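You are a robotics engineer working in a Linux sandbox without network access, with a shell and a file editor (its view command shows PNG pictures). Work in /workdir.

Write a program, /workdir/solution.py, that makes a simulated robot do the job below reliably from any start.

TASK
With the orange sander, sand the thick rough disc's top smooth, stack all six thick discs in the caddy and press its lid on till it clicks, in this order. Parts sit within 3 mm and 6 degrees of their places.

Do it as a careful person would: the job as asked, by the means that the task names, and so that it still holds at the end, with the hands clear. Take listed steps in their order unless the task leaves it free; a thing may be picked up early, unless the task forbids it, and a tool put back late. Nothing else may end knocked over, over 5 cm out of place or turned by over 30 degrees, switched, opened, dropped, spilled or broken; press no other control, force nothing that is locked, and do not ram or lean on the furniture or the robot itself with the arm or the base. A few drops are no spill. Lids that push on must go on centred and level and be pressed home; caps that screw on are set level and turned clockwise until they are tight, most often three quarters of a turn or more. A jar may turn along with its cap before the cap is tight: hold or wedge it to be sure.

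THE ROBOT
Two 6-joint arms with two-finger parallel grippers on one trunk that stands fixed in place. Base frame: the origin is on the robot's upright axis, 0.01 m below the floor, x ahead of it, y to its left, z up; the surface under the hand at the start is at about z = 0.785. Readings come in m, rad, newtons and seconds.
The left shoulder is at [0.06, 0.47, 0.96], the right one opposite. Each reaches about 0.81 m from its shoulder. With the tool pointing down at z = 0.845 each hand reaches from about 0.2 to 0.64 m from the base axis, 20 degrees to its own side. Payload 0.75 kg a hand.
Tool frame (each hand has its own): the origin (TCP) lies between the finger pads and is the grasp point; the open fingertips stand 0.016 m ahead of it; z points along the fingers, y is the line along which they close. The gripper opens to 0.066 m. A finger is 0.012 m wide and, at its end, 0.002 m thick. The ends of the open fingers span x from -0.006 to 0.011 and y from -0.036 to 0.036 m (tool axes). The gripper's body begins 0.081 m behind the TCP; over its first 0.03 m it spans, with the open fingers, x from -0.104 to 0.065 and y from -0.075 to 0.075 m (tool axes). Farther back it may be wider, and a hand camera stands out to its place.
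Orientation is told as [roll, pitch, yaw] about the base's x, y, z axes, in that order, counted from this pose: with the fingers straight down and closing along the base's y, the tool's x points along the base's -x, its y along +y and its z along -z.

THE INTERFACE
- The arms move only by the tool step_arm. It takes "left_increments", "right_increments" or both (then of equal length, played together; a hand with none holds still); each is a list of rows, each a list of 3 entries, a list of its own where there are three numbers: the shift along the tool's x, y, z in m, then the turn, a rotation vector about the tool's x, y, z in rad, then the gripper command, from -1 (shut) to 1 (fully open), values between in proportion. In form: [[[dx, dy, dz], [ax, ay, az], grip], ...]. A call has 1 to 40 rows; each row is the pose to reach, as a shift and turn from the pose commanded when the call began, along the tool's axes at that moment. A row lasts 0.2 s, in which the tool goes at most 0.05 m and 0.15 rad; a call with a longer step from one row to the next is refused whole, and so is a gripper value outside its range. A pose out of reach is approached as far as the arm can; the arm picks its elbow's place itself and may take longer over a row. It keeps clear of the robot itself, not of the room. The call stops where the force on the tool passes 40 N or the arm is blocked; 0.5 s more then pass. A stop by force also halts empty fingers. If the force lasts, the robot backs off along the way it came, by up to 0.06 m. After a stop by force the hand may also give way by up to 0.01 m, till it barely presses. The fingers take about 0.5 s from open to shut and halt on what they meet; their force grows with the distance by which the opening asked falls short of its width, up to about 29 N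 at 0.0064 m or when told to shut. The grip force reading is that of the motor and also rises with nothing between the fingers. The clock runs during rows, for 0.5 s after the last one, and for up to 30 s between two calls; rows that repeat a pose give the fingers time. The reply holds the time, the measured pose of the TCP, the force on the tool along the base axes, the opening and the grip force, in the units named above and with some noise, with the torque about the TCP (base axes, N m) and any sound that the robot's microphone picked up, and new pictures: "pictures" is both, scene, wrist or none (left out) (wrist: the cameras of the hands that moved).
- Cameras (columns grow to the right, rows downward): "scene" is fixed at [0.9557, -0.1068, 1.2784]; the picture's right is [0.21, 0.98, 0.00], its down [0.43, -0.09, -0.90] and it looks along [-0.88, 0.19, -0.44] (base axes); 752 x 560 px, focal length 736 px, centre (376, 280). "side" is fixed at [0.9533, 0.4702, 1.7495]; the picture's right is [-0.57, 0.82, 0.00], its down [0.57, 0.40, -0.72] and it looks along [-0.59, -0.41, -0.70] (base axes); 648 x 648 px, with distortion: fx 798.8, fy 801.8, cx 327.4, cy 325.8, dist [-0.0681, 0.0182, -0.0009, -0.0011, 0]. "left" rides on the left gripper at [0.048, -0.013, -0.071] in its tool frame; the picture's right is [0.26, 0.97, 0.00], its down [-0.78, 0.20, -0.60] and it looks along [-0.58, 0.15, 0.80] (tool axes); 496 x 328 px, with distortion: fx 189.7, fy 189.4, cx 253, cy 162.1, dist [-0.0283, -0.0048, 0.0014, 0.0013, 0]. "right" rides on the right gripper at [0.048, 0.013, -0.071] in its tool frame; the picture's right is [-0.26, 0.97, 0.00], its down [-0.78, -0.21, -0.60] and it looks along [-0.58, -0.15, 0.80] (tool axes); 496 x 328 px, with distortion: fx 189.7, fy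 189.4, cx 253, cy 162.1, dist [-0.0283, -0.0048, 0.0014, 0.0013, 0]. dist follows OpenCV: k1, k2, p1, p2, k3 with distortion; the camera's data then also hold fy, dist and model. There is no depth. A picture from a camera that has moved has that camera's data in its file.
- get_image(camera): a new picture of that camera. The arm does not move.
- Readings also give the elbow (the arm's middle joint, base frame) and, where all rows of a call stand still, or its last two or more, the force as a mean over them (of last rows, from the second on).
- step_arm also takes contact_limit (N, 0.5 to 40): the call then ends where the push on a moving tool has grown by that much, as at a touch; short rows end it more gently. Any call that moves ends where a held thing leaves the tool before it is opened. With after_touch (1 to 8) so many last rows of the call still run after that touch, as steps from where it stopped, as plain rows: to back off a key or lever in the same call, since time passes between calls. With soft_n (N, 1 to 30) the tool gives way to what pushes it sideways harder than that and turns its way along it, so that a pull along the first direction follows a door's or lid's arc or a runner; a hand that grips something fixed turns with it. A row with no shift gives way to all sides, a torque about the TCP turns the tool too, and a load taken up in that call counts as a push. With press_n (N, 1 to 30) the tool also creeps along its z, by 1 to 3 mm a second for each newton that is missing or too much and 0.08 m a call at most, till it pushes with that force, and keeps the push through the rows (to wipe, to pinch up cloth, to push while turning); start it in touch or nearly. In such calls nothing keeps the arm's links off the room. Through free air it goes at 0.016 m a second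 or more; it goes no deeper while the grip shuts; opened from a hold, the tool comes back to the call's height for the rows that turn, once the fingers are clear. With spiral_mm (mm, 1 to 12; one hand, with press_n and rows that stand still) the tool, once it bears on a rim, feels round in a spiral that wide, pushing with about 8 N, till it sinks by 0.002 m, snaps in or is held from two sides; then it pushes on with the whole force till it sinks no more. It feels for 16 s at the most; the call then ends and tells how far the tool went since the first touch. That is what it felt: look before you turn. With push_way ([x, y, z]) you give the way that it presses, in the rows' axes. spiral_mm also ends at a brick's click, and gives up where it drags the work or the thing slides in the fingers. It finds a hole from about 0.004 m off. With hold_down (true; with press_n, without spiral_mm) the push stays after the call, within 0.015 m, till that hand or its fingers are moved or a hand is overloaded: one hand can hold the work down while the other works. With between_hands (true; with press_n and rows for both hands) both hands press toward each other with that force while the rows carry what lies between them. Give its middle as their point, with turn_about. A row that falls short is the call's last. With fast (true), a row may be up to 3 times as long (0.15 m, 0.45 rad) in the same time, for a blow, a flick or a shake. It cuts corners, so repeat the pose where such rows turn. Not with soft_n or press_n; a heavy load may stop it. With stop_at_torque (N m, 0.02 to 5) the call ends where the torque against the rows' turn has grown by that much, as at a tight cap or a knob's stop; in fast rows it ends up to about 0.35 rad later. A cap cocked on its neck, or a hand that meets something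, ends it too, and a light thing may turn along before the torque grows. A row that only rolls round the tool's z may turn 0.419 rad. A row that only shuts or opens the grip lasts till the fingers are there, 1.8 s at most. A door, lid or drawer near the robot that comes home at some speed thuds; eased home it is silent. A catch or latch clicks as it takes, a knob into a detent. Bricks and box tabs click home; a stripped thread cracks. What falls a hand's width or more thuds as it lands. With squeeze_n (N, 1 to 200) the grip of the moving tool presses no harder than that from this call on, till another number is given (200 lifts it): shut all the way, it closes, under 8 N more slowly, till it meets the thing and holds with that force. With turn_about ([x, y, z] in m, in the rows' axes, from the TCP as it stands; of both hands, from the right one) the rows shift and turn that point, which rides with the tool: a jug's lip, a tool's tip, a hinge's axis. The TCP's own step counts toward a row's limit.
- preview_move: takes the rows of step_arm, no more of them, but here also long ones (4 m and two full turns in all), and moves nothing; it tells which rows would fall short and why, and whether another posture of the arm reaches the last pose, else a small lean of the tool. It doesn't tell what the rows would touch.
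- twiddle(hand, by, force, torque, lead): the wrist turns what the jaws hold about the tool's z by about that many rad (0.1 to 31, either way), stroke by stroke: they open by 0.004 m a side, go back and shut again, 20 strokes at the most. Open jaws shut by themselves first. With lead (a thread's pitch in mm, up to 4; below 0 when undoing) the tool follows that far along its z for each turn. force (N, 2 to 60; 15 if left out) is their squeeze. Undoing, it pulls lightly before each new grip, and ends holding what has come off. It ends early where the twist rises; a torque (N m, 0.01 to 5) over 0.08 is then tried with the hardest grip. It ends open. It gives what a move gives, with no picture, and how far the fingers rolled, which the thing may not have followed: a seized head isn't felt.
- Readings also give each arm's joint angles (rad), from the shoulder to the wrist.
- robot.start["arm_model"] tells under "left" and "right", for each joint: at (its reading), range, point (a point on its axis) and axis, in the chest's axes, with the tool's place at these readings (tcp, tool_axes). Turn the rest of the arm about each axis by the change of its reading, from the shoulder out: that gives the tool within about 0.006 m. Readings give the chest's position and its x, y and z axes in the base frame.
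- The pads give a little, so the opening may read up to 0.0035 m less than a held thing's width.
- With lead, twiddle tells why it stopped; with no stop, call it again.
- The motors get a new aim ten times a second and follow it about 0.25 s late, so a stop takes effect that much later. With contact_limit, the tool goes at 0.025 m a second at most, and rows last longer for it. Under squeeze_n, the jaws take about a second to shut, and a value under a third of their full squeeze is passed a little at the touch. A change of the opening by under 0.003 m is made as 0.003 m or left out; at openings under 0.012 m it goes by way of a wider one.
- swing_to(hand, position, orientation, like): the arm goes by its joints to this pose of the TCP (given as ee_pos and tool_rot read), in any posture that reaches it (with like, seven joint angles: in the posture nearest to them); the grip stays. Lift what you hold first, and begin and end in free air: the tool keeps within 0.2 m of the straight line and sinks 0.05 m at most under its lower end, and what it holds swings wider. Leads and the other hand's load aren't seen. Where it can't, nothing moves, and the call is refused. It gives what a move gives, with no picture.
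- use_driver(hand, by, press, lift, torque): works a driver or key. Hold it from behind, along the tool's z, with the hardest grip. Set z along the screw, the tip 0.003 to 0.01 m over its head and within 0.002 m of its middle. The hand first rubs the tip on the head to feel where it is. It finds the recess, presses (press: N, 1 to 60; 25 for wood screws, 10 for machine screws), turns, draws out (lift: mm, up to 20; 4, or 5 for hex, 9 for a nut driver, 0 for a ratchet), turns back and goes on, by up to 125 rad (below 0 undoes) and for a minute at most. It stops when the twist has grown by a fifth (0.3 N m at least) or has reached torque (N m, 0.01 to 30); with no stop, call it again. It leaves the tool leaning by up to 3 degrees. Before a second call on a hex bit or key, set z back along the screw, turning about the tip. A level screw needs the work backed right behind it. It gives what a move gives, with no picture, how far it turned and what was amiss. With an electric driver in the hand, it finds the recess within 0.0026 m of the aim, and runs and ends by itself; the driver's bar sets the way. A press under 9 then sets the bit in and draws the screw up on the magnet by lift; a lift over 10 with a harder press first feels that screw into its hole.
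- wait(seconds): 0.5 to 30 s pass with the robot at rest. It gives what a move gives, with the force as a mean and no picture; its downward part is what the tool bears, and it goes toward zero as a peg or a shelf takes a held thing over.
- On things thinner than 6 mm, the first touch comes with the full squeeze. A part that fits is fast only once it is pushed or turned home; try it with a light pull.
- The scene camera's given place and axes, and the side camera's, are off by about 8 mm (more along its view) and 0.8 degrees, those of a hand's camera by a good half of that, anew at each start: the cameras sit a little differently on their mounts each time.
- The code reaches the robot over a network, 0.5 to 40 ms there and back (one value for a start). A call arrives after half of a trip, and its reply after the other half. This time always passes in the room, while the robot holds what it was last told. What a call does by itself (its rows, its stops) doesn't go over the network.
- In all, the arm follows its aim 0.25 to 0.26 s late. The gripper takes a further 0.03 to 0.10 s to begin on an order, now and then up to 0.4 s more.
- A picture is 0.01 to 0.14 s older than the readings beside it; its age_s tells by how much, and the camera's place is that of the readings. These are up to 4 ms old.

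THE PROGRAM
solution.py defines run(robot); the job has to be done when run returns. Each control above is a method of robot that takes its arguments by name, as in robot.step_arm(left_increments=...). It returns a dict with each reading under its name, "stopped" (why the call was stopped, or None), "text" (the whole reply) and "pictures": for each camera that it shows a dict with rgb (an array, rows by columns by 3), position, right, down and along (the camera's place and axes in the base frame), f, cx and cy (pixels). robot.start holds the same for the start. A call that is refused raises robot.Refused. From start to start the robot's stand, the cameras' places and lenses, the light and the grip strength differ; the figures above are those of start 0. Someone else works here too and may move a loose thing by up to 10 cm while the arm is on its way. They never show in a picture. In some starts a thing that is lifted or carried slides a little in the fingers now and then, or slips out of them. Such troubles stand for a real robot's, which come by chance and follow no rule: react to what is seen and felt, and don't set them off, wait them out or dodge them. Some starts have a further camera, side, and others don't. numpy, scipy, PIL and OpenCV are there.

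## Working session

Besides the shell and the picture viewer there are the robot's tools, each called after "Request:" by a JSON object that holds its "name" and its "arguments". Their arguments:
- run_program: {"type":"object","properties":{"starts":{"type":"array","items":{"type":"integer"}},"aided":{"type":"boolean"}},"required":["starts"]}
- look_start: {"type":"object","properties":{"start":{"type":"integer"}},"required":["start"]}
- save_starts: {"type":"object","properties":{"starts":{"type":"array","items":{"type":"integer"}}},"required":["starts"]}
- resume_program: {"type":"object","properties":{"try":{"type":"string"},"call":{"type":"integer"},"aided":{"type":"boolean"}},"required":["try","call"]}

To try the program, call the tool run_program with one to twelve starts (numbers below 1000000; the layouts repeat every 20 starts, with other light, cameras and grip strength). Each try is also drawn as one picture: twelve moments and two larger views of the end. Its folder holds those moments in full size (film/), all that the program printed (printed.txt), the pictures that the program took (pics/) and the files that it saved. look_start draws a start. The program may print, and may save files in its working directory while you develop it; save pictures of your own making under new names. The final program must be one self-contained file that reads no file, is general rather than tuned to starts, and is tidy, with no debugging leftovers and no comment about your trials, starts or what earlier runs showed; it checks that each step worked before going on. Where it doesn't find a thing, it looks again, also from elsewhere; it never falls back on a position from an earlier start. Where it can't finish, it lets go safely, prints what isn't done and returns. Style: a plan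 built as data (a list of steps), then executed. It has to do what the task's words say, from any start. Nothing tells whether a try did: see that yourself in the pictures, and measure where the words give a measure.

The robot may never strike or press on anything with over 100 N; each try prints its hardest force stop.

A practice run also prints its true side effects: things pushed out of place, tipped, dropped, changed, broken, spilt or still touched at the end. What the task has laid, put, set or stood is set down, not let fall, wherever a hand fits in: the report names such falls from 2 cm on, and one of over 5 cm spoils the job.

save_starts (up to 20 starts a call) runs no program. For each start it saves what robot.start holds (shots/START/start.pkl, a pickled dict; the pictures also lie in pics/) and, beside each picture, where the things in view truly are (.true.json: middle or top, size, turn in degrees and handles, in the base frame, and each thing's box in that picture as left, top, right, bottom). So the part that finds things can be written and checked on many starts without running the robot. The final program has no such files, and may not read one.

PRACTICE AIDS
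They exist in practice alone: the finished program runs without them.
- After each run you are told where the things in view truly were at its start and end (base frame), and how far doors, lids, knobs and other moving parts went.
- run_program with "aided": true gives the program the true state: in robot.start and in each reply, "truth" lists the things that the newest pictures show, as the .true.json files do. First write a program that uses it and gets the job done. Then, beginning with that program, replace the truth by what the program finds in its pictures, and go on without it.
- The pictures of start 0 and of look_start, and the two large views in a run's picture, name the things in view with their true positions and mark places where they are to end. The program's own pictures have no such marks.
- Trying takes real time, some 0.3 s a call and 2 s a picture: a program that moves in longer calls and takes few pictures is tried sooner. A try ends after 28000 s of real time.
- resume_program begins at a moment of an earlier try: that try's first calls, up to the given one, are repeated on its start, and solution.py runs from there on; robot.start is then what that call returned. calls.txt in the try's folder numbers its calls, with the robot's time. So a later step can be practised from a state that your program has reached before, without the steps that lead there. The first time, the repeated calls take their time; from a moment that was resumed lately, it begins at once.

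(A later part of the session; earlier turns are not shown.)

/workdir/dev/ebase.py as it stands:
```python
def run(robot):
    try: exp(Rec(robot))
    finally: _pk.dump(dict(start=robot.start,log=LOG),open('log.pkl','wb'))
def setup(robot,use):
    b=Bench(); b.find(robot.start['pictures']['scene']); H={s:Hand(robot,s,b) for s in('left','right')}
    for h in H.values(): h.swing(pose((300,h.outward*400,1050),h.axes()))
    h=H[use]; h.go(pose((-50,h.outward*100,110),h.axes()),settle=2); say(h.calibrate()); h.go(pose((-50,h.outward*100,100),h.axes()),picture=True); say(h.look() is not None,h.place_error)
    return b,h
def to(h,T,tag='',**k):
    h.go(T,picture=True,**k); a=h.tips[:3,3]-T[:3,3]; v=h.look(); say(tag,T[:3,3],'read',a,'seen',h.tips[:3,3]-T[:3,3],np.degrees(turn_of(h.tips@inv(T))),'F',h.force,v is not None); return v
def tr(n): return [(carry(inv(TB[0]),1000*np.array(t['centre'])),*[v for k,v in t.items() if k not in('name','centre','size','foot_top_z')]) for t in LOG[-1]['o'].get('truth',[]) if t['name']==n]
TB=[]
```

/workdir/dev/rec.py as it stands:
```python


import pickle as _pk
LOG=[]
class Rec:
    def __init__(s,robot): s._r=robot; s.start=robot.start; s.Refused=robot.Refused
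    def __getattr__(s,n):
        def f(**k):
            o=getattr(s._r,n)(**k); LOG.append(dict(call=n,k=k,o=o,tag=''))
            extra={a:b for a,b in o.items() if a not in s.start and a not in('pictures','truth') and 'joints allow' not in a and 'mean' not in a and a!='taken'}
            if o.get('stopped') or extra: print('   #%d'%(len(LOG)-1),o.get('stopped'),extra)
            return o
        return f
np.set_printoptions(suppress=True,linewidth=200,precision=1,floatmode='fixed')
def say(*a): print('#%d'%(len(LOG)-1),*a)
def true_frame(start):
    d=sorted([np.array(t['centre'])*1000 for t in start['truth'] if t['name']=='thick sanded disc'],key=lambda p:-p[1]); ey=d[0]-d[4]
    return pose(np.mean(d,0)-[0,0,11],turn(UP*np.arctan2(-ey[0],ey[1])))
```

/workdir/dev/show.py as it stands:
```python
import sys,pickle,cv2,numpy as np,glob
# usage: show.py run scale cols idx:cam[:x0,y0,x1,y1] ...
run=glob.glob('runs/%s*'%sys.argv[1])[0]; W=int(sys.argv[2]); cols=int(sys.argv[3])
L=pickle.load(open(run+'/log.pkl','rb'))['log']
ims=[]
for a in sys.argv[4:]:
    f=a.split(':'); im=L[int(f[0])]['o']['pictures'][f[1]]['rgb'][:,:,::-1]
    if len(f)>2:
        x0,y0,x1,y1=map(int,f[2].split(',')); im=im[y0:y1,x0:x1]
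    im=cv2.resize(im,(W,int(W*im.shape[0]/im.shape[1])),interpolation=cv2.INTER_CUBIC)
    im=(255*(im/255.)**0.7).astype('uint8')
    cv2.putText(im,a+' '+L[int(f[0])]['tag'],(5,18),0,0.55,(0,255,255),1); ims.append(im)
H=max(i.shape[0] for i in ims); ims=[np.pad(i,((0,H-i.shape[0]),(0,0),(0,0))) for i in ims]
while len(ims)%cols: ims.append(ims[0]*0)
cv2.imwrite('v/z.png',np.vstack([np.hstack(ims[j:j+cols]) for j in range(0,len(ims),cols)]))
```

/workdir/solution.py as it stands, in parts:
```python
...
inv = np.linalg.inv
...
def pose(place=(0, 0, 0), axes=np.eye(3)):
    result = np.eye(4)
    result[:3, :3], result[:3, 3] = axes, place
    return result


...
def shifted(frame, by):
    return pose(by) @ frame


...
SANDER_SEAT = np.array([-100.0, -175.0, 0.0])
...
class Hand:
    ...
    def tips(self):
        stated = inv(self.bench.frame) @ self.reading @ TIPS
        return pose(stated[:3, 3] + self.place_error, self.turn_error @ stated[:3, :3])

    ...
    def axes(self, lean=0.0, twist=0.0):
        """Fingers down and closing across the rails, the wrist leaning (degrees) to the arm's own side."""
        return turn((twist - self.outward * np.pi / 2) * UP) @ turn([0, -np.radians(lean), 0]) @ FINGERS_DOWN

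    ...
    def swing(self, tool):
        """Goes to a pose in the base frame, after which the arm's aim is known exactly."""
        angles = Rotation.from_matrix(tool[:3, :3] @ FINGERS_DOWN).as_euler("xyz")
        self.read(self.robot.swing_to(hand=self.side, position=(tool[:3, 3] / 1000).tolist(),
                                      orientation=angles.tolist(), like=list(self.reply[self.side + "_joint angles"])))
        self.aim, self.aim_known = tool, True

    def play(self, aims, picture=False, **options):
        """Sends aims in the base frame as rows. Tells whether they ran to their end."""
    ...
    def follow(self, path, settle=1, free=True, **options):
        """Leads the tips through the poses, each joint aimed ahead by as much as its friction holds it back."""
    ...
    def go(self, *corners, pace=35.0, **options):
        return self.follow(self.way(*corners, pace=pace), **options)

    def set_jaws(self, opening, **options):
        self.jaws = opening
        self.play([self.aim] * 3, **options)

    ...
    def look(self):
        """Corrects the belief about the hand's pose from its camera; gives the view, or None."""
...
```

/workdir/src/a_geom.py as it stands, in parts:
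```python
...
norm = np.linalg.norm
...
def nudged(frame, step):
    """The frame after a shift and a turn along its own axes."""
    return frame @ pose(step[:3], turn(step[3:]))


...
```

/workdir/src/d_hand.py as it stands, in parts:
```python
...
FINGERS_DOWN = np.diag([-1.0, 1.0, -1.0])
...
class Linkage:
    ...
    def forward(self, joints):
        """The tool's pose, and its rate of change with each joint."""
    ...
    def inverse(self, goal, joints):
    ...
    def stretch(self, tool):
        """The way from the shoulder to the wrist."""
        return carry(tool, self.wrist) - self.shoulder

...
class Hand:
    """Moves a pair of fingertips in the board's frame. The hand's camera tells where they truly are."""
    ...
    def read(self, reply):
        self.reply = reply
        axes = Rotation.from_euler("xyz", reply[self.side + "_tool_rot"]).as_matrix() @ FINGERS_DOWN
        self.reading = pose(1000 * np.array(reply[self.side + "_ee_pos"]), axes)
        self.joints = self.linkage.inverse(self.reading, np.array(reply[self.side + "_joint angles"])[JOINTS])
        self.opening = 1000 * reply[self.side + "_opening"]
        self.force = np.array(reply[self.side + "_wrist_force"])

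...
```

View /workdir/v/z.png

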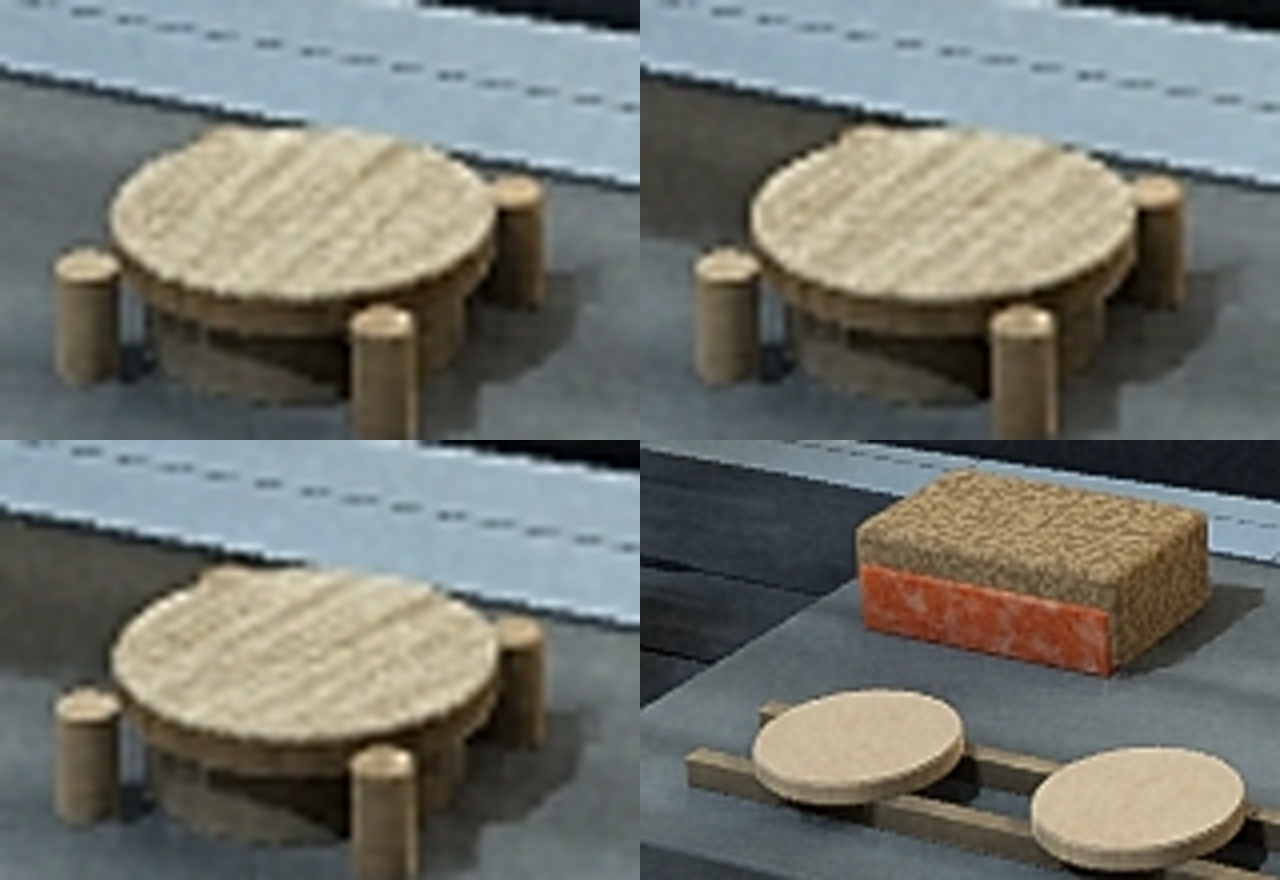

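```bash
cd /workdir && cat > dev/e6.py <<'E'
def exp(robot):
    b,h=setup(robot,'right'); TB.append(true_frame(robot.start))
    A0=h.axes(0)
    ph=np.arange(40)*2*np.pi/8
    modes=[('y press8',np.c_[0*ph,15*np.sin(ph)],0,dict(press_n=8)),
           ('x press8',np.c_[15*np.sin(ph),0*ph],0,dict(press_n=8)),
           ('circle press5',np.c_[12*np.sin(ph),12*np.cos(ph)],0,dict(press_n=5)),
           ('y fast',np.c_[0*ph,35*np.cos(4*ph)],8,dict(fast=True)),
           ('y press14',np.c_[0*ph,15*np.sin(ph)],0,dict(press_n=14))]
    for name,xy,depth,opt in modes:
        c=tr('orange sander') or [([-100,-175,0],)]; c=c[0][0]
        h.go(pose((c[0],c[1],65),A0),settle=2,picture=True); h.look()
        for z in (40,20): h.go(pose((c[0],c[1],z),A0),pace=8,picture=True); h.look()
        h.set_jaws(0,picture=True); h.look(); h.held=b.sander; h.grip=inv(h.tips)@b.sander.pose; A=h.tips[:3,:3]; gz=h.tips[2,3]
        h.go(pose((-100,-175,60),A),pace=15)
        h.go(pose((-100,-35,55),A),settle=2,picture=True); h.look()
        h.go(pose((-100,-35,18+gz+6),A),pace=8,picture=True); h.look()
        h.go(pose((-100,-35,18+gz-1-depth),A),pace=3,free=False,settle=3)
        for k in range(3):
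            path=[pose((-100+x,-35+y,18+gz-1-depth),A) for x,y in xy[:37]]+[pose((-100,-35,18+gz-1-depth),A)]
            h.follow(path,free=False,picture=True,**opt); h.look(); say(name,h.tips[:3,3],h.force,tr('orange sander'),tr('thick rough disc'))
        h.play([shifted(h.aim,(0,0,45))]); h.swing(shifted(h.reading,(0,0,10)))
        h.go(pose((-100,-175,70),A),pace=25,picture=True); h.look()
        gz=h.tips[2,3]-(tr('orange sander')[0][0][2]-15.5)
        robot.get_image(camera='scene'); say('check',gz,tr('thick rough disc'),tr('sanding board'))
        h.go(pose((-100,-175,gz-1),A),pace=8,free=False); h.set_jaws(66); h.held=None; b.sander.pose=pose(SANDER_SEAT)
        h.go(pose((-100,-175,70),A),pace=25,picture=True); h.look()
E
cat src/[a-d]_*.py dev/rec.py dev/ebase.py dev/e6.py > solution.py
```

```text
(no output)
```

Request:
{"name": "run_program", "arguments": {"starts": [5], "aided": true}}

```text
start 5: the program ran to its end; ended at 277 s after 100 calls; force stops 0; side effects: none; picture: runs/007_start5/film.png
truly, at the start (base frame, m): orange sander middle [0.313, -0.257, 0.804], turned -93.0 degrees; thick rough disc middle [0.321, -0.117, 0.803], turned -93.0 degrees; thick sanded disc middle [0.432, 0.072, 0.799], turned -93.0 degrees; thick sanded disc middle [0.428, -0.008, 0.799], turned -56.0 degrees; thick sanded disc middle [0.423, -0.088, 0.799], turned -19.0 degrees; thick sanded disc middle [0.419, -0.168, 0.799], turned 18.0 degrees; thick sanded disc middle [0.414, -0.247, 0.799], turned 55.0 degrees; caddy lid middle [0.334, 0.118, 0.802], turned -93.0 degrees; disc caddy middle [0.329, 0.023, 0.812], turned -93.0 degrees; sanding board middle [0.365, -0.084, 0.787], turned -93.0 degrees; drill battery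 middle [0.298, 0.3, 0.806], turned -93.0 degrees; cordless drill middle [0.39, 0.265, 0.809], turned -93.0 degrees; drill trigger middle [0.421, 0.292, 0.807], slid to -0.0 (shut 0.0, open 0.008); wooden blank middle [0.508, -0.23, 0.772], turned -73.0 degrees; wooden blank middle [0.451, -0.419, 0.825], turned 6.0 degrees; wooden blank middle [0.439, -0.419, 0.816], turned 93.0 degrees
truly, at the end (base frame, m): orange sander middle [0.421, -0.162, 0.804], turned -92.0 degrees; thick rough disc middle [0.372, -0.055, 0.805], turned -110.0 degrees; thick sanded disc middle [0.466, 0.132, 0.799], turned -90.0 degrees; thick sanded disc middle [0.466, 0.052, 0.799], turned -53.0 degrees; thick sanded disc middle [0.465, -0.027, 0.799], turned -16.0 degrees; thick sanded disc middle [0.478, -0.105, 0.799], turned 19.0 degrees; thick sanded disc middle [0.48, -0.185, 0.799], turned 52.0 degrees; caddy lid middle [0.369, 0.173, 0.802], turned -90.0 degrees; wooden blank middle [0.415, -0.422, 0.79], turned 80.0 degrees; wooden blank middle [0.439, -0.419, 0.816], turned 93.0 degrees; wooden blank middle [0.451, -0.419, 0.825], turned 6.0 degrees; white tape strip middle [0.449, -0.45, 0.851], turned -25.0 degrees; wooden key fob middle [0.416, -0.472, 0.835], turned -76.0 degrees; narrow-taped wooden blank middle [0.452, -0.458, 0.848], turned -91.0 degrees; folded sandpaper middle [0.525, -0.28, 0.78], its own corners [[0.489, -0.258, 0.77], [0.491, -0.267, 0.802], [0.554, -0.258, 0.802], [0.553, -0.25, 0.77]], 53% lying open; wooden blank middle [0.458, -0.469, 0.842], turned -53.0 degrees
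truly, parts that move: drill trigger slides from 0 (shut) to 8 (open) mm: -0 at the start, -0 to -0 on the way, -0 at the end; black cash book cover turns from 0 (shut) to 175 (open) degrees: -0 at the start, -0 to -0 on the way, -0 at the end; chuck sleeve turns from 0 (shut) to 180 (open) degrees: 0 at the start, 0 to 0 on the way, 0 at the end; drill torque collar turns from 0 (shut) to 288 (open) degrees: 288 at the start, 288 to 288 on the way, 288 at the end
True
#6 True [ 2.6 -6.4 -3.9]
#15 y press8 [-98.2 -32.8  11.0] [ 2.5  2.4 -0.5] [(array([-58.6, -82.6,  16.0]), -94.0, 0)] [(array([-89.3,  -0.2,  17.0]), -111.0, 175)]
#16 y press8 [-97.3 -27.0   0.2] [1.9 3.6 6.9] [(array([-53.4, -69.3,  16.0]), -95.0, 0)] [(array([-81.6,  22.2,  17.0]), -114.0, 175)]
#17 y press8 [-97.0 -26.3  -0.1] [0.5 4.5 5.5] [(array([-52.6, -65.3,  16.0]), -95.0, 0)] [(array([-79.8,  25.3,  17.0]), -114.0, 175)]
#21 check 69.94351500798032 [(array([-79.8,  25.3,  17.0]), -114.0, 175)] []
#33 x press8 [-91.1 -29.5   0.7] [3.2 1.9 9.3] [(array([-31.4, -68.1,  16.0]), -94.0, 0)] [(array([-77.8,  26.5,  17.0]), -114.0, 175)]
#34 x press8 [-91.9 -29.8   0.7] [3.4 0.0 7.2] [(array([-31.4, -68.1,  16.0]), -94.0, 0)] [(array([-77.8,  26.5,  17.0]), -114.0, 175)]
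#35 x press8 [-90.4 -28.0   0.8] [3.7 0.8 7.3] [(array([-31.5, -67.1,  16.0]), -94.0, 0)] [(array([-77.8,  26.5,  17.0]), -114.0, 175)]
#39 check 69.1714680996239 [(array([-77.8,  26.5,  17.0]), -114.0, 175)] []
#51 circle press5 [-93.6 -33.3   0.5] [-2.4 -5.9  9.7] [(array([-27.3, -70.8,  16.0]), -95.0, 0)] [(array([-75.8,  26.6,  17.0]), -114.0, 175)]
#52 circle press5 [-92.4 -32.2   0.5] [-2.1 -7.7 11.9] [(array([-27.4, -68.9,  16.0]), -95.0, 0)] [(array([-75.9,  27.6,  17.0]), -114.0, 175)]
#53 circle press5 [-93.0 -31.5   0.5] [-2.2 -8.8  9.6] [(array([-26.4, -67.8,  16.0]), -95.0, 0)] [(array([-74.9,  28.6,  17.0]), -114.0, 176)]
#57 check 69.6574375390817 [(array([-74.9,  28.6,  17.0]), -114.0, 176)] []
#70 y fast [-100.0  -34.8   40.2] [ 2.5  3.3 -1.5] [(array([-10.2, -71.9,  16.0]), -92.0, 0)] [(array([-62.8,  27.3,  17.0]), -111.0, 176)]
#72 y fast [-99.3 -34.3  38.5] [ 1.8  2.8 -1.4] [(array([-10.2, -71.9,  16.0]), -92.0, 0)] [(array([-62.8,  27.3,  17.0]), -111.0, 176)]
#74 y fast [-100.4  -34.4   38.5] [ 1.9  4.0 -0.6] [(array([-10.2, -71.9,  16.0]), -92.0, 0)] [(array([-62.8,  27.3,  17.0]), -111.0, 176)]
#78 check 70.2635047794851 [(array([-62.8,  27.3,  17.0]), -111.0, 176)] []
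#90 y press14 [-93.7 -23.8   1.0] [ 0.0  2.5 12.7] [(array([  0.0, -75.3,  16.0]), -92.0, 0)] [(array([-53.9,  28.8,  17.0]), -110.0, 176)]
#91 y press14 [-92.3 -21.9   1.0] [ 1.0  2.5 12.4] [(array([  1.0, -75.3,  16.0]), -92.0, 0)] [(array([-53.9,  28.8,  17.0]), -110.0, 176)]
#92 y press14 [-91.4 -20.7   0.8] [ 0.9  3.0 12.9] [(array([  2.0, -74.2,  16.0]), -92.0, 0)] [(array([-53.0,  29.9,  17.0]), -110.0, 176)]
#96 check 68.95679804384775 [(array([-53.0,  29.9,  17.0]), -110.0, 176)] []
```

View /workdir/runs/007_start5/film.png

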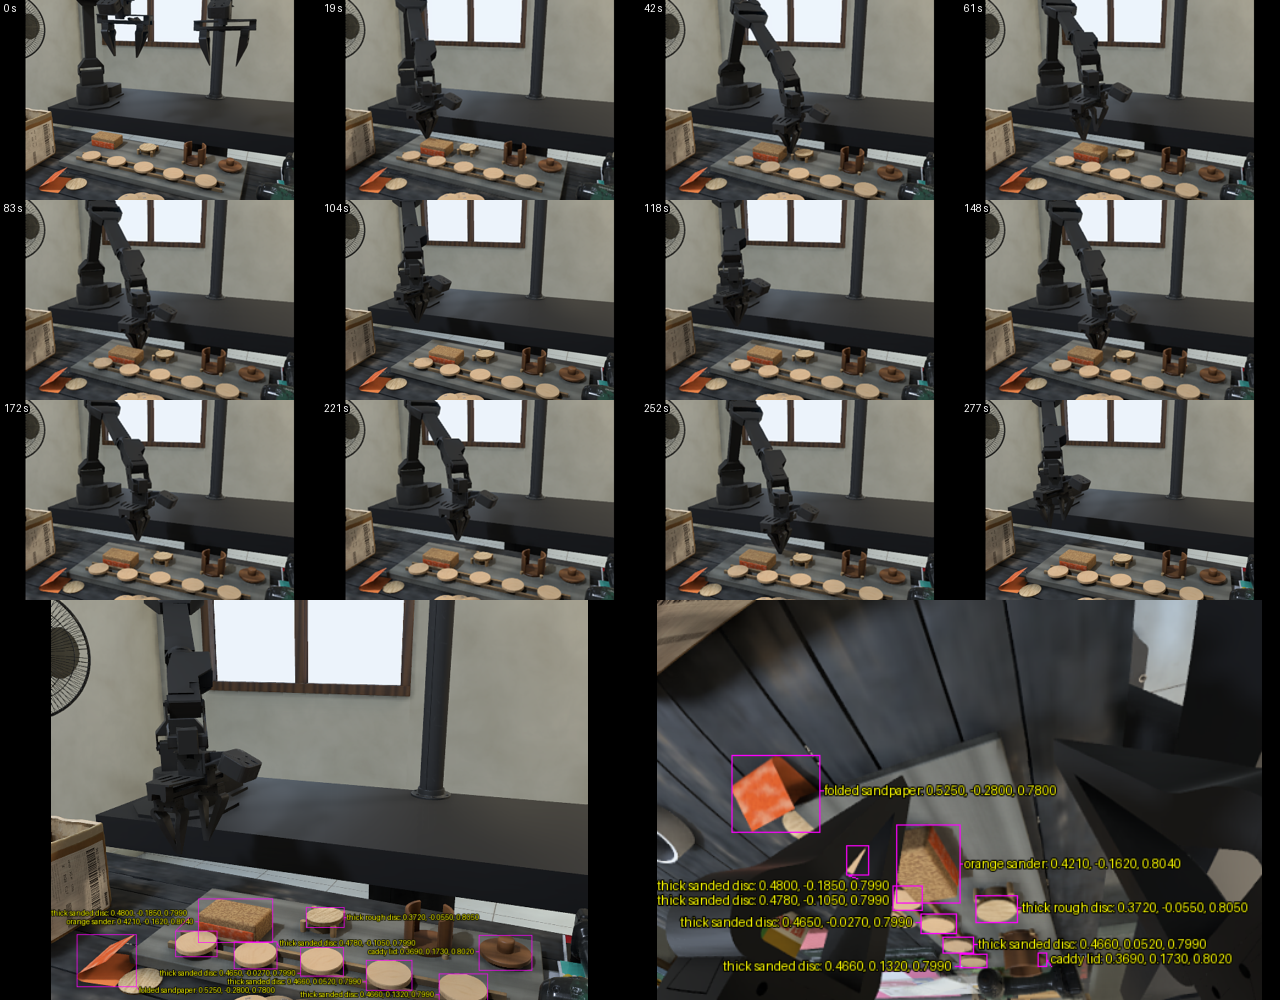

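```bash
cd /workdir && python3 dev/show.py 007 480 3 7:right 9:right 10:right 12:right 13:right 15:right; python3 - <<'E'
import pickle
L=pickle.load(open('runs/007_start5/log.pkl','rb'))['log']
for i in range(7,17):
    o=L[i]['o']; print(i,o['time'],o['right_ee_pos'],o['right_opening'],o['right_gripper_force'],o['right_wrist_force'],o['stopped'],[ (t['centre'],t['tilt']) for t in o.get('truth',[]) if t['name']=='orange sander'])
E
```

```text
7 14.2 [0.3125, -0.2507, 0.8702] 0.0659 0.1 [2.2, 1.5, -0.7] None [([0.351, -0.203, 0.804], 0)]
8 15.8 [0.3121, -0.2517, 0.8446] 0.0659 0.0 [0.1, 0.1, 1.8] None [([0.351, -0.203, 0.804], 0)]
9 17.3 [0.3129, -0.2515, 0.8233] 0.0659 0.0 [0.7, -0.2, 1.6] None [([0.351, -0.203, 0.804], 0)]
10 19.2 [0.3118, -0.2518, 0.8227] 0.0 17.3 [1.6, 0.5, 2.1] None [([0.351, -0.203, 0.804], 0)]
11 20.7 [0.3132, -0.2509, 0.8638] 0.0 17.4 [0.0, -0.8, -2.8] None [([0.351, -0.203, 0.804], 0)]
12 22.5 [0.3211, -0.111, 0.8601] 0.0 17.0 [-1.6, -3.2, 0.3] None [([0.351, -0.203, 0.804], 0)]
13 23.7 [0.3211, -0.1104, 0.8468] 0.0 17.3 [0.1, 0.5, 1.6] None [([0.351, -0.203, 0.804], 0)]
14 25.5 [0.3205, -0.1112, 0.8386] 0.0 17.6 [-0.4, -1.9, 0.9] None [([0.351, -0.203, 0.804], 0)]
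15 33.9 [0.3223, -0.1087, 0.8158] 0.0 17.0 [2.5, 2.4, -0.5] None [([0.36, -0.167, 0.804], 0)]
16 42.4 [0.3234, -0.1033, 0.805] 0.0 17.1 [1.9, 3.6, 6.9] None [([0.366, -0.154, 0.804], 0)]
```

View /workdir/v/z.png

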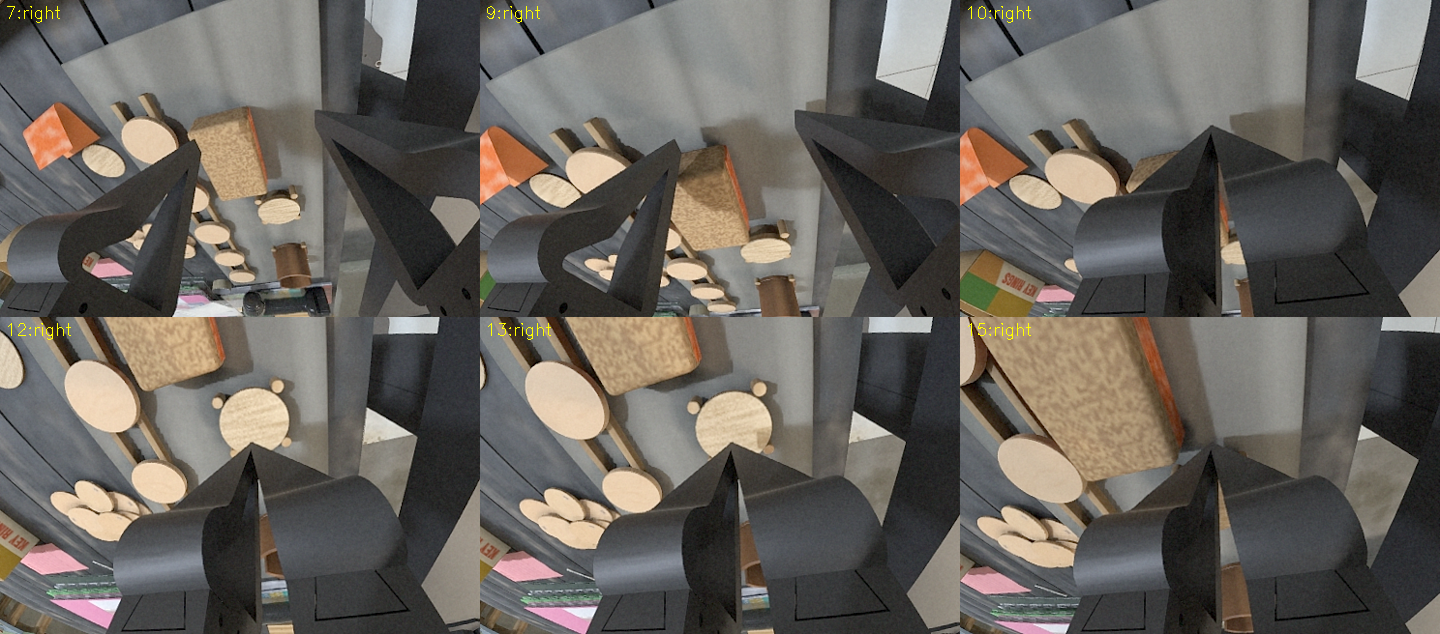

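```bash
cd /workdir && cat src/[a-d]_*.py > /tmp/lib.py && cat > dev/stiff.py <<'E'
import sys,pickle,glob; sys.path.insert(0,'/tmp')
from lib import *
np.set_printoptions(suppress=True,linewidth=200,precision=2)
for run in ['004_start0','005_start5','006_start5','003_start1','003_start6']:
    D=pickle.load(open('runs/%s/log.pkl'%run,'rb'))
    for side in('left','right'):
        class R: start=D['start']
        h=Hand(R,side,None); aim=None; X=[];Y=[];O=[]
        for e in D['log']:
            k=e['k']
            if e['call']=='swing_to' and k['hand']==side:
                aim=pose(1000*np.array(k['position']),Rotation.from_euler('xyz',k['orientation']).as_matrix()@FINGERS_DOWN)
            elif e['call']=='step_arm' and side+'_increments' in k and aim is not None:
                r=k[side+'_increments'][-1]; aim=nudged(aim,np.r_[1000*np.array(r[0]),r[1]])
                if e['o']['stopped'] or 'press_n' in k: aim=None; continue
                h.read(e['o']); qa=h.linkage.inverse(aim,h.joints); J=h.linkage.forward(h.joints)[1]
                tau=J[:3].T@h.force/1000+J[3:].T@np.array(e['o'][side+'_moment'])
                X.append(qa-h.joints);Y.append(-tau);O.append(norm(h.linkage.stretch(h.reading)[:2])/1000)
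        if len(X)<15: continue
        X,Y,O=map(np.array,(X,Y,O)); print(run,side,len(X))
        for j in range(6):
            A=np.c_[X[:,j],np.ones(len(X)),O-O.mean()]; c=np.linalg.lstsq(A,Y[:,j],rcond=None)[0]
            print('  j',j,'K %.1f'%c[0],'lag at zero force %.1f'%(-1000*c[1]/c[0]),'per m %.1f'%(-1000*c[2]/c[0]),'out %.2f'%O.mean(),'res %.2f'%(A@c-Y[:,j]).std(),'of %.2f'%Y[:,j].std())
E
python3 dev/stiff.py
```

```text
Traceback (most recent call last):
  File "/workdir/dev/stiff.py", line 11, in <module>
    if e['call']=='swing_to' and k['hand']==side:
       ~^^^^^^^^
KeyError: 'call'
```

```bash
cd /workdir && sed -i "s/,'003_start1','003_start6'//" dev/stiff.py && python3 - <<'E'
import pickle
for r in ['003_start1','004_start0','005_start5']:
    D=pickle.load(open('/workdir/runs/%s/log.pkl'%r,'rb')); print(r,len(D['log']),D['log'][0].keys(),{k:v for k,v in D['log'][0].items() if k!='o'})
E
sed -i "s/e\['call'\]=='swing_to' and k\['hand'\]==side/k.get('hand')==side/; s/e\['call'\]=='step_arm' and //" dev/stiff.py; python3 dev/stiff.py
```

```text
003_start1 127 dict_keys(['tag', 'h', 'cp', 'cR', 'o', 'k']) {'tag': 'sync', 'h': 'right', 'cp': array([ 0.33, -0.3 ,  1.03]), 'cR': array([[-2.22044605e-16, -1.00000000e+00,  0.00000000e+00],
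       [-1.00000000e+00,  2.22044605e-16,  0.00000000e+00],
       [ 0.00000000e+00,  0.00000000e+00, -1.00000000e+00]]), 'k': {}}
004_start0 103 dict_keys(['tag', 'h', 'cp', 'cR', 'o', 'k']) {'tag': 'zero', 'h': 'left', 'cp': array([0.3886 , 0.05395, 0.97   ]), 'cR': array([[-2.22044605e-16,  1.00000000e+00,  0.00000000e+00],
       [ 1.00000000e+00,  2.22044605e-16,  0.00000000e+00],
       [ 0.00000000e+00,  0.00000000e+00, -1.00000000e+00]]), 'k': {}}
005_start5 51 dict_keys(['call', 'k', 'o', 'tag']) {'call': 'swing_to', 'k': {'hand': 'left', 'position': [0.3, 0.4, 1.05], 'orientation': [0.0, 0.0, -1.5707963267948963], 'like': [1.058, 0.319, 0.0, 1.133, 0.0, 1.707, 1.058]}, 'tag': ''}
005_start5 right 45
  j 0 K 16.3 lag at zero force -2.8 per m 19.1 out 0.42 res 0.20 of 0.21
  j 1 K 75.3 lag at zero force -20.8 per m 20.6 out 0.42 res 1.48 of 1.94
  j 2 K 112.3 lag at zero force -7.3 per m 2.6 out 0.42 res 0.67 of 1.12
  j 3 K 7.2 lag at zero force -1.5 per m 10.8 out 0.42 res 0.08 of 0.08
  j 4 K 3.6 lag at zero force 75.0 per m 1095.3 out 0.42 res 0.57 of 0.59
  j 5 K 1.3 lag at zero force -2.5 per m -92.0 out 0.42 res 0.03 of 0.03
006_start5 right 51
  j 0 K 57.3 lag at zero force -0.0 per m 20.5 out 0.42 res 0.24 of 0.34
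  j 1 K 16.3 lag at zero force -77.7 per m -649.6 out 0.42 res 1.58 of 1.68
  j 2 K 143.1 lag at zero force -7.4 per m -19.6 out 0.42 res 0.77 of 1.49
  j 3 K -0.1 lag at zero force 86.5 per m 7604.4 out 0.42 res 0.15 of 0.16
  j 4 K -34.4 lag at zero force -4.5 per m -264.3 out 0.42 res 0.63 of 0.76
  j 5 K 1.0 lag at zero force -2.6 per m -78.0 out 0.42 res 0.02 of 0.02
```

```bash
cd /workdir && cat > dev/stiff.py <<'E'
import sys,pickle,glob; sys.path.insert(0,'/tmp')
from lib import *
np.set_printoptions(suppress=True,linewidth=200,precision=2)
D=pickle.load(open('runs/006_start5/log.pkl','rb')); side='right'
class R: start=D['start']
h=Hand(R,side,None); aim=None
for i,e in enumerate(D['log'][:28]):
    k=e['k']
    if k.get('hand')==side:
        aim=pose(1000*np.array(k['position']),Rotation.from_euler('xyz',k['orientation']).as_matrix()@FINGERS_DOWN)
    elif side+'_increments' in k and aim is not None:
        r=k[side+'_increments'][-1]; aim=nudged(aim,np.r_[1000*np.array(r[0]),r[1]])
        h.read(e['o']); qa=h.linkage.inverse(aim,h.joints); J=h.linkage.forward(h.joints)[1]
        tau=J[:3].T@h.force/1000+J[3:].T@np.array(e['o'][side+'_moment'])
        print(i,(1000*(qa-h.joints)).round(1),-tau,h.force,e['o'][side+'_moment'])
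print(J)
for run in ['004_start0','003_start1']:
  D=pickle.load(open('runs/%s/log.pkl'%run,'rb'))
  class R: start=D['start']
  for side in('left','right'):
    h=Hand(R,side,None); X=[];Y=[];O=[]
    for e in D['log']:
        if e['h']!=side or side+'_ee_pos' not in e['o']: continue
        h.read(e['o']); qa=h.linkage.inverse(pose(1000*e['cp'],e['cR']),h.joints); J=h.linkage.forward(h.joints)[1]
        tau=J[:3].T@h.force/1000+J[3:].T@np.array(e['o'][side+'_moment'])
        X.append(qa-h.joints);Y.append(-tau);O.append(norm(h.linkage.stretch(h.reading)[:2])/1000)
    if len(X)<15: continue
    X,Y,O=map(np.array,(X,Y,O)); print(run,side,len(X))
    for j in range(6):
        A=np.c_[X[:,j],np.ones(len(X)),O-O.mean()]; c=np.linalg.lstsq(A,Y[:,j],rcond=None)[0]
        print('  j',j,'K %.1f'%c[0],'lag at zero force %.1f'%(-1000*c[1]/c[0]),'per m %.1f'%(-1000*c[2]/c[0]),'out %.2f'%O.mean(),'res %.2f'%(A@c-Y[:,j]).std(),'of %.2f'%Y[:,j].std())
E
python3 dev/stiff.py
```

```text
2 [  3.   -3.4 -15.   -1.4  -0.8   2.7] [ 0.13 -0.42 -1.38  0.07 -0.85  0.02] [-2.5 -2.8 -0.3] [-0.07, 0.08, 0.02]
3 [  2.7  -3.5 -15.2  -1.4  -0.5   2.3] [ 0.33  0.03 -0.83  0.17 -0.69  0.01] [-1.5 -2.5  0.7] [-0.1, 0.08, 0.01]
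4 [  3.   -6.3 -10.9  -1.4   0.8   2.7] [-0.15 -0.33 -1.12 -0.06 -0.67  0.02] [-2.5 -1.9 -0.3] [-0.02, 0.04, 0.02]
5 [  3.   -6.7 -10.3  -1.4   0.6   2.7] [ 0.08 -0.42 -0.73  0.11 -0.39  0.03] [-0.9 -1.2 -0.6] [-0.1, 0.03, 0.03]
6 [ 3.4 -2.9  0.1 -1.7 -0.5  1.1] [0.21 0.77 0.72 0.13 0.09 0.01] [1.  0.2 1.9] [-0.08, 0.04, 0.01]
7 [ -2.8 -33.1   3.9   2.2  -6.2   0.4] [0.06 0.19 1.31 0.08 0.68 0.01] [ 3.   2.3 -0.1] [-0.09, 0.02, 0.01]
8 [-4.3  1.4 -1.   3.4 -2.2 -2.6] [0.21 0.64 0.9  0.11 0.22 0.01] [1.6 0.5 1.7] [-0.08, 0.06, 0.01]
9 [-2.8  0.4 -0.2  4.1 -3.9 -0.3] [ 0.31  0.41  0.49  0.11  0.07 -0.  ] [ 1.2 -0.2  1.2] [-0.04, 0.09, 0.0]
10 [-3.1 -0.8 -0.1  4.2 -3.3  0.4] [ 0.11  0.49  0.7   0.01  0.14 -0.03] [1.2 0.7 1.3] [-0.1, 0.1, -0.03]
11 [-3.  -1.5  1.   0.  -5.1 -1.3] [ 0.14  0.67  0.39  0.02  0.04 -0.04] [ 0.1 -0.3  1.9] [0.02, -0.05, -0.04]
12 [  3.  -31.5 -12.2  -1.5   1.    3.2] [ 0.11 -0.84 -0.87  0.09 -0.08  0.01] [-0.5 -0.9 -2.6] [0.06, -0.11, 0.01]
13 [  4.6  -6.4 -10.6  -1.5  -0.2   5.2] [ 0.25 -0.72 -1.64  0.03 -0.76 -0.04] [-2.2 -3.8 -0.9] [0.12, -0.03, -0.04]
14 [ 1.4 -6.6  2.8  6.1 -6.8 -3.2] [0.47 0.23 0.45 0.2  0.15 0.03] [1.6 0.3 0.4] [-0.07, 0.05, 0.03]
15 [-4.8  4.1  2.4  5.6 -5.8 -3.6] [-0.05  7.17  3.78 -0.04 -0.34 -0.  ] [-0.5 -0.5 17. ] [-0.26, 0.15, 0.0]
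16 [ -3.7 -32.3   7.6  -0.2  -7.5  -0.7] [-0.21  1.45  2.4  -0.14  1.03  0.03] [2.8 4.3 1.9] [0.05, 0.06, 0.03]
17 [ 7.8  0.1 -8.9 -3.1 -4.4  6.4] [ 0.65  1.31 -0.94  0.3  -1.2  -0.02] [-2.2 -5.6  4.5] [-0.1, -0.04, -0.02]
18 [ -3.1 -29.8   1.7  -3.3   1.4   1.4] [-0.25  1.06  1.58 -0.16  0.66  0.02] [1.5 2.8 1.5] [0.07, 0.04, 0.02]
19 [  2.9   3.3 -18.3   1.8   5.3   0.2] [ 0.4   0.68 -0.88  0.13 -0.82  0.02] [-1.8 -4.1  2.7] [0.06, 0.02, 0.02]
20 [ -3.1 -31.2  -1.7   1.6  -0.5  -5.7] [-0.02 -0.06  0.78 -0.04  0.43 -0.  ] [ 1.9  2.  -0.5] [-0.06, 0.1, 0.0]
22 [ 3.7 -8.6 -9.1 -4.2  2.8  2.4] [ 0.01 -0.27 -1.18  0.05 -0.63  0.02] [-2.1 -3.   0. ] [0.07, -0.07, 0.02]
23 [ 2.  -6.  -0.2  5.7  1.8 -6.3] [-0.06  0.45  0.34  0.02 -0.    0.05] [0.2 0.3 1.1] [-0.06, 0.05, 0.05]
24 [-1.3  3.5  3.1 -0.9 -7.4  0.6] [-0.29  5.55  2.69 -0.1  -0.4  -0.03] [-1.4 -0.7 13.3] [-0.21, 0.03, -0.03]
25 [ -6.9 -31.6   9.7   2.1  -5.7  -6.5] [-0.15  1.46  2.41 -0.15  1.04 -0.03] [2.8 4.3 1.9] [0.04, 0.03, -0.03]
26 [  7.4   5.  -16.2  -1.6   4.1   5.7] [ 0.71  1.42 -1.16  0.28 -1.39 -0.  ] [-2.6 -6.5  5. ] [-0.06, 0.01, 0.0]
27 [ -6.6 -29.5   4.8   2.9  -2.8  -6.1] [ 0.06  1.03  1.78 -0.    0.77 -0.  ] [2.5 3.  1.3] [-0.01, 0.01, 0.0]
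[[-334.2   -78.45 -234.25 -121.7  -126.81    0.02]
 [ 259.    -98.98 -295.57   99.92 -154.18   -0.04]
 [   0.   -422.79 -247.72    3.71   -5.78   -0.  ]
 [   0.     -0.78   -0.78    0.5    -0.77   -0.  ]
 [   0.      0.62    0.62    0.63    0.63    0.04]
 [   1.      0.      0.     -0.59    0.02   -1.  ]]
004_start0 left 103
  j 0 K 30.9 lag at zero force -1.2 per m 450.9 out 0.54 res 0.23 of 0.24
  j 1 K -20.0 lag at zero force -23.7 per m 2051.5 out 0.54 res 0.30 of 0.47
  j 2 K 55.2 lag at zero force -17.9 per m -2955.6 out 0.54 res 0.64 of 1.06
  j 3 K -6.8 lag at zero force 0.9 per m -809.2 out 0.54 res 0.09 of 0.09
  j 4 K 0.6 lag at zero force -1229.8 per m -374486.1 out 0.54 res 0.59 of 0.85
  j 5 K 0.6 lag at zero force 10.6 per m -110.1 out 0.54 res 0.02 of 0.02
003_start1 left 65
  j 0 K 11.4 lag at zero force 2.8 per m 23.4 out 0.47 res 0.26 of 0.27
  j 1 K 19.2 lag at zero force -16.9 per m -33.2 out 0.47 res 0.46 of 0.59
  j 2 K 39.9 lag at zero force -6.0 per m -1.5 out 0.47 res 0.67 of 0.78
  j 3 K 3.7 lag at zero force 5.3 per m 7.8 out 0.47 res 0.10 of 0.10
  j 4 K -4.9 lag at zero force 12.8 per m -6.2 out 0.47 res 0.53 of 0.53
  j 5 K 1.6 lag at zero force 0.9 per m -16.5 out 0.47 res 0.02 of 0.02
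003_start1 right 62
  j 0 K 9.7 lag at zero force -2.6 per m -52.5 out 0.45 res 0.24 of 0.24
  j 1 K 16.7 lag at zero force -19.8 per m -76.8 out 0.45 res 0.51 of 0.62
  j 2 K 48.6 lag at zero force -5.2 per m 0.3 out 0.45 res 0.39 of 0.64
  j 3 K 4.2 lag at zero force -1.5 per m -42.1 out 0.45 res 0.10 of 0.10
  j 4 K -25.6 lag at zero force 2.7 per m 26.0 out 0.45 res 0.39 of 0.43
  j 5 K 1.3 lag at zero force 1.4 per m 19.8 out 0.45 res 0.02 of 0.02
```

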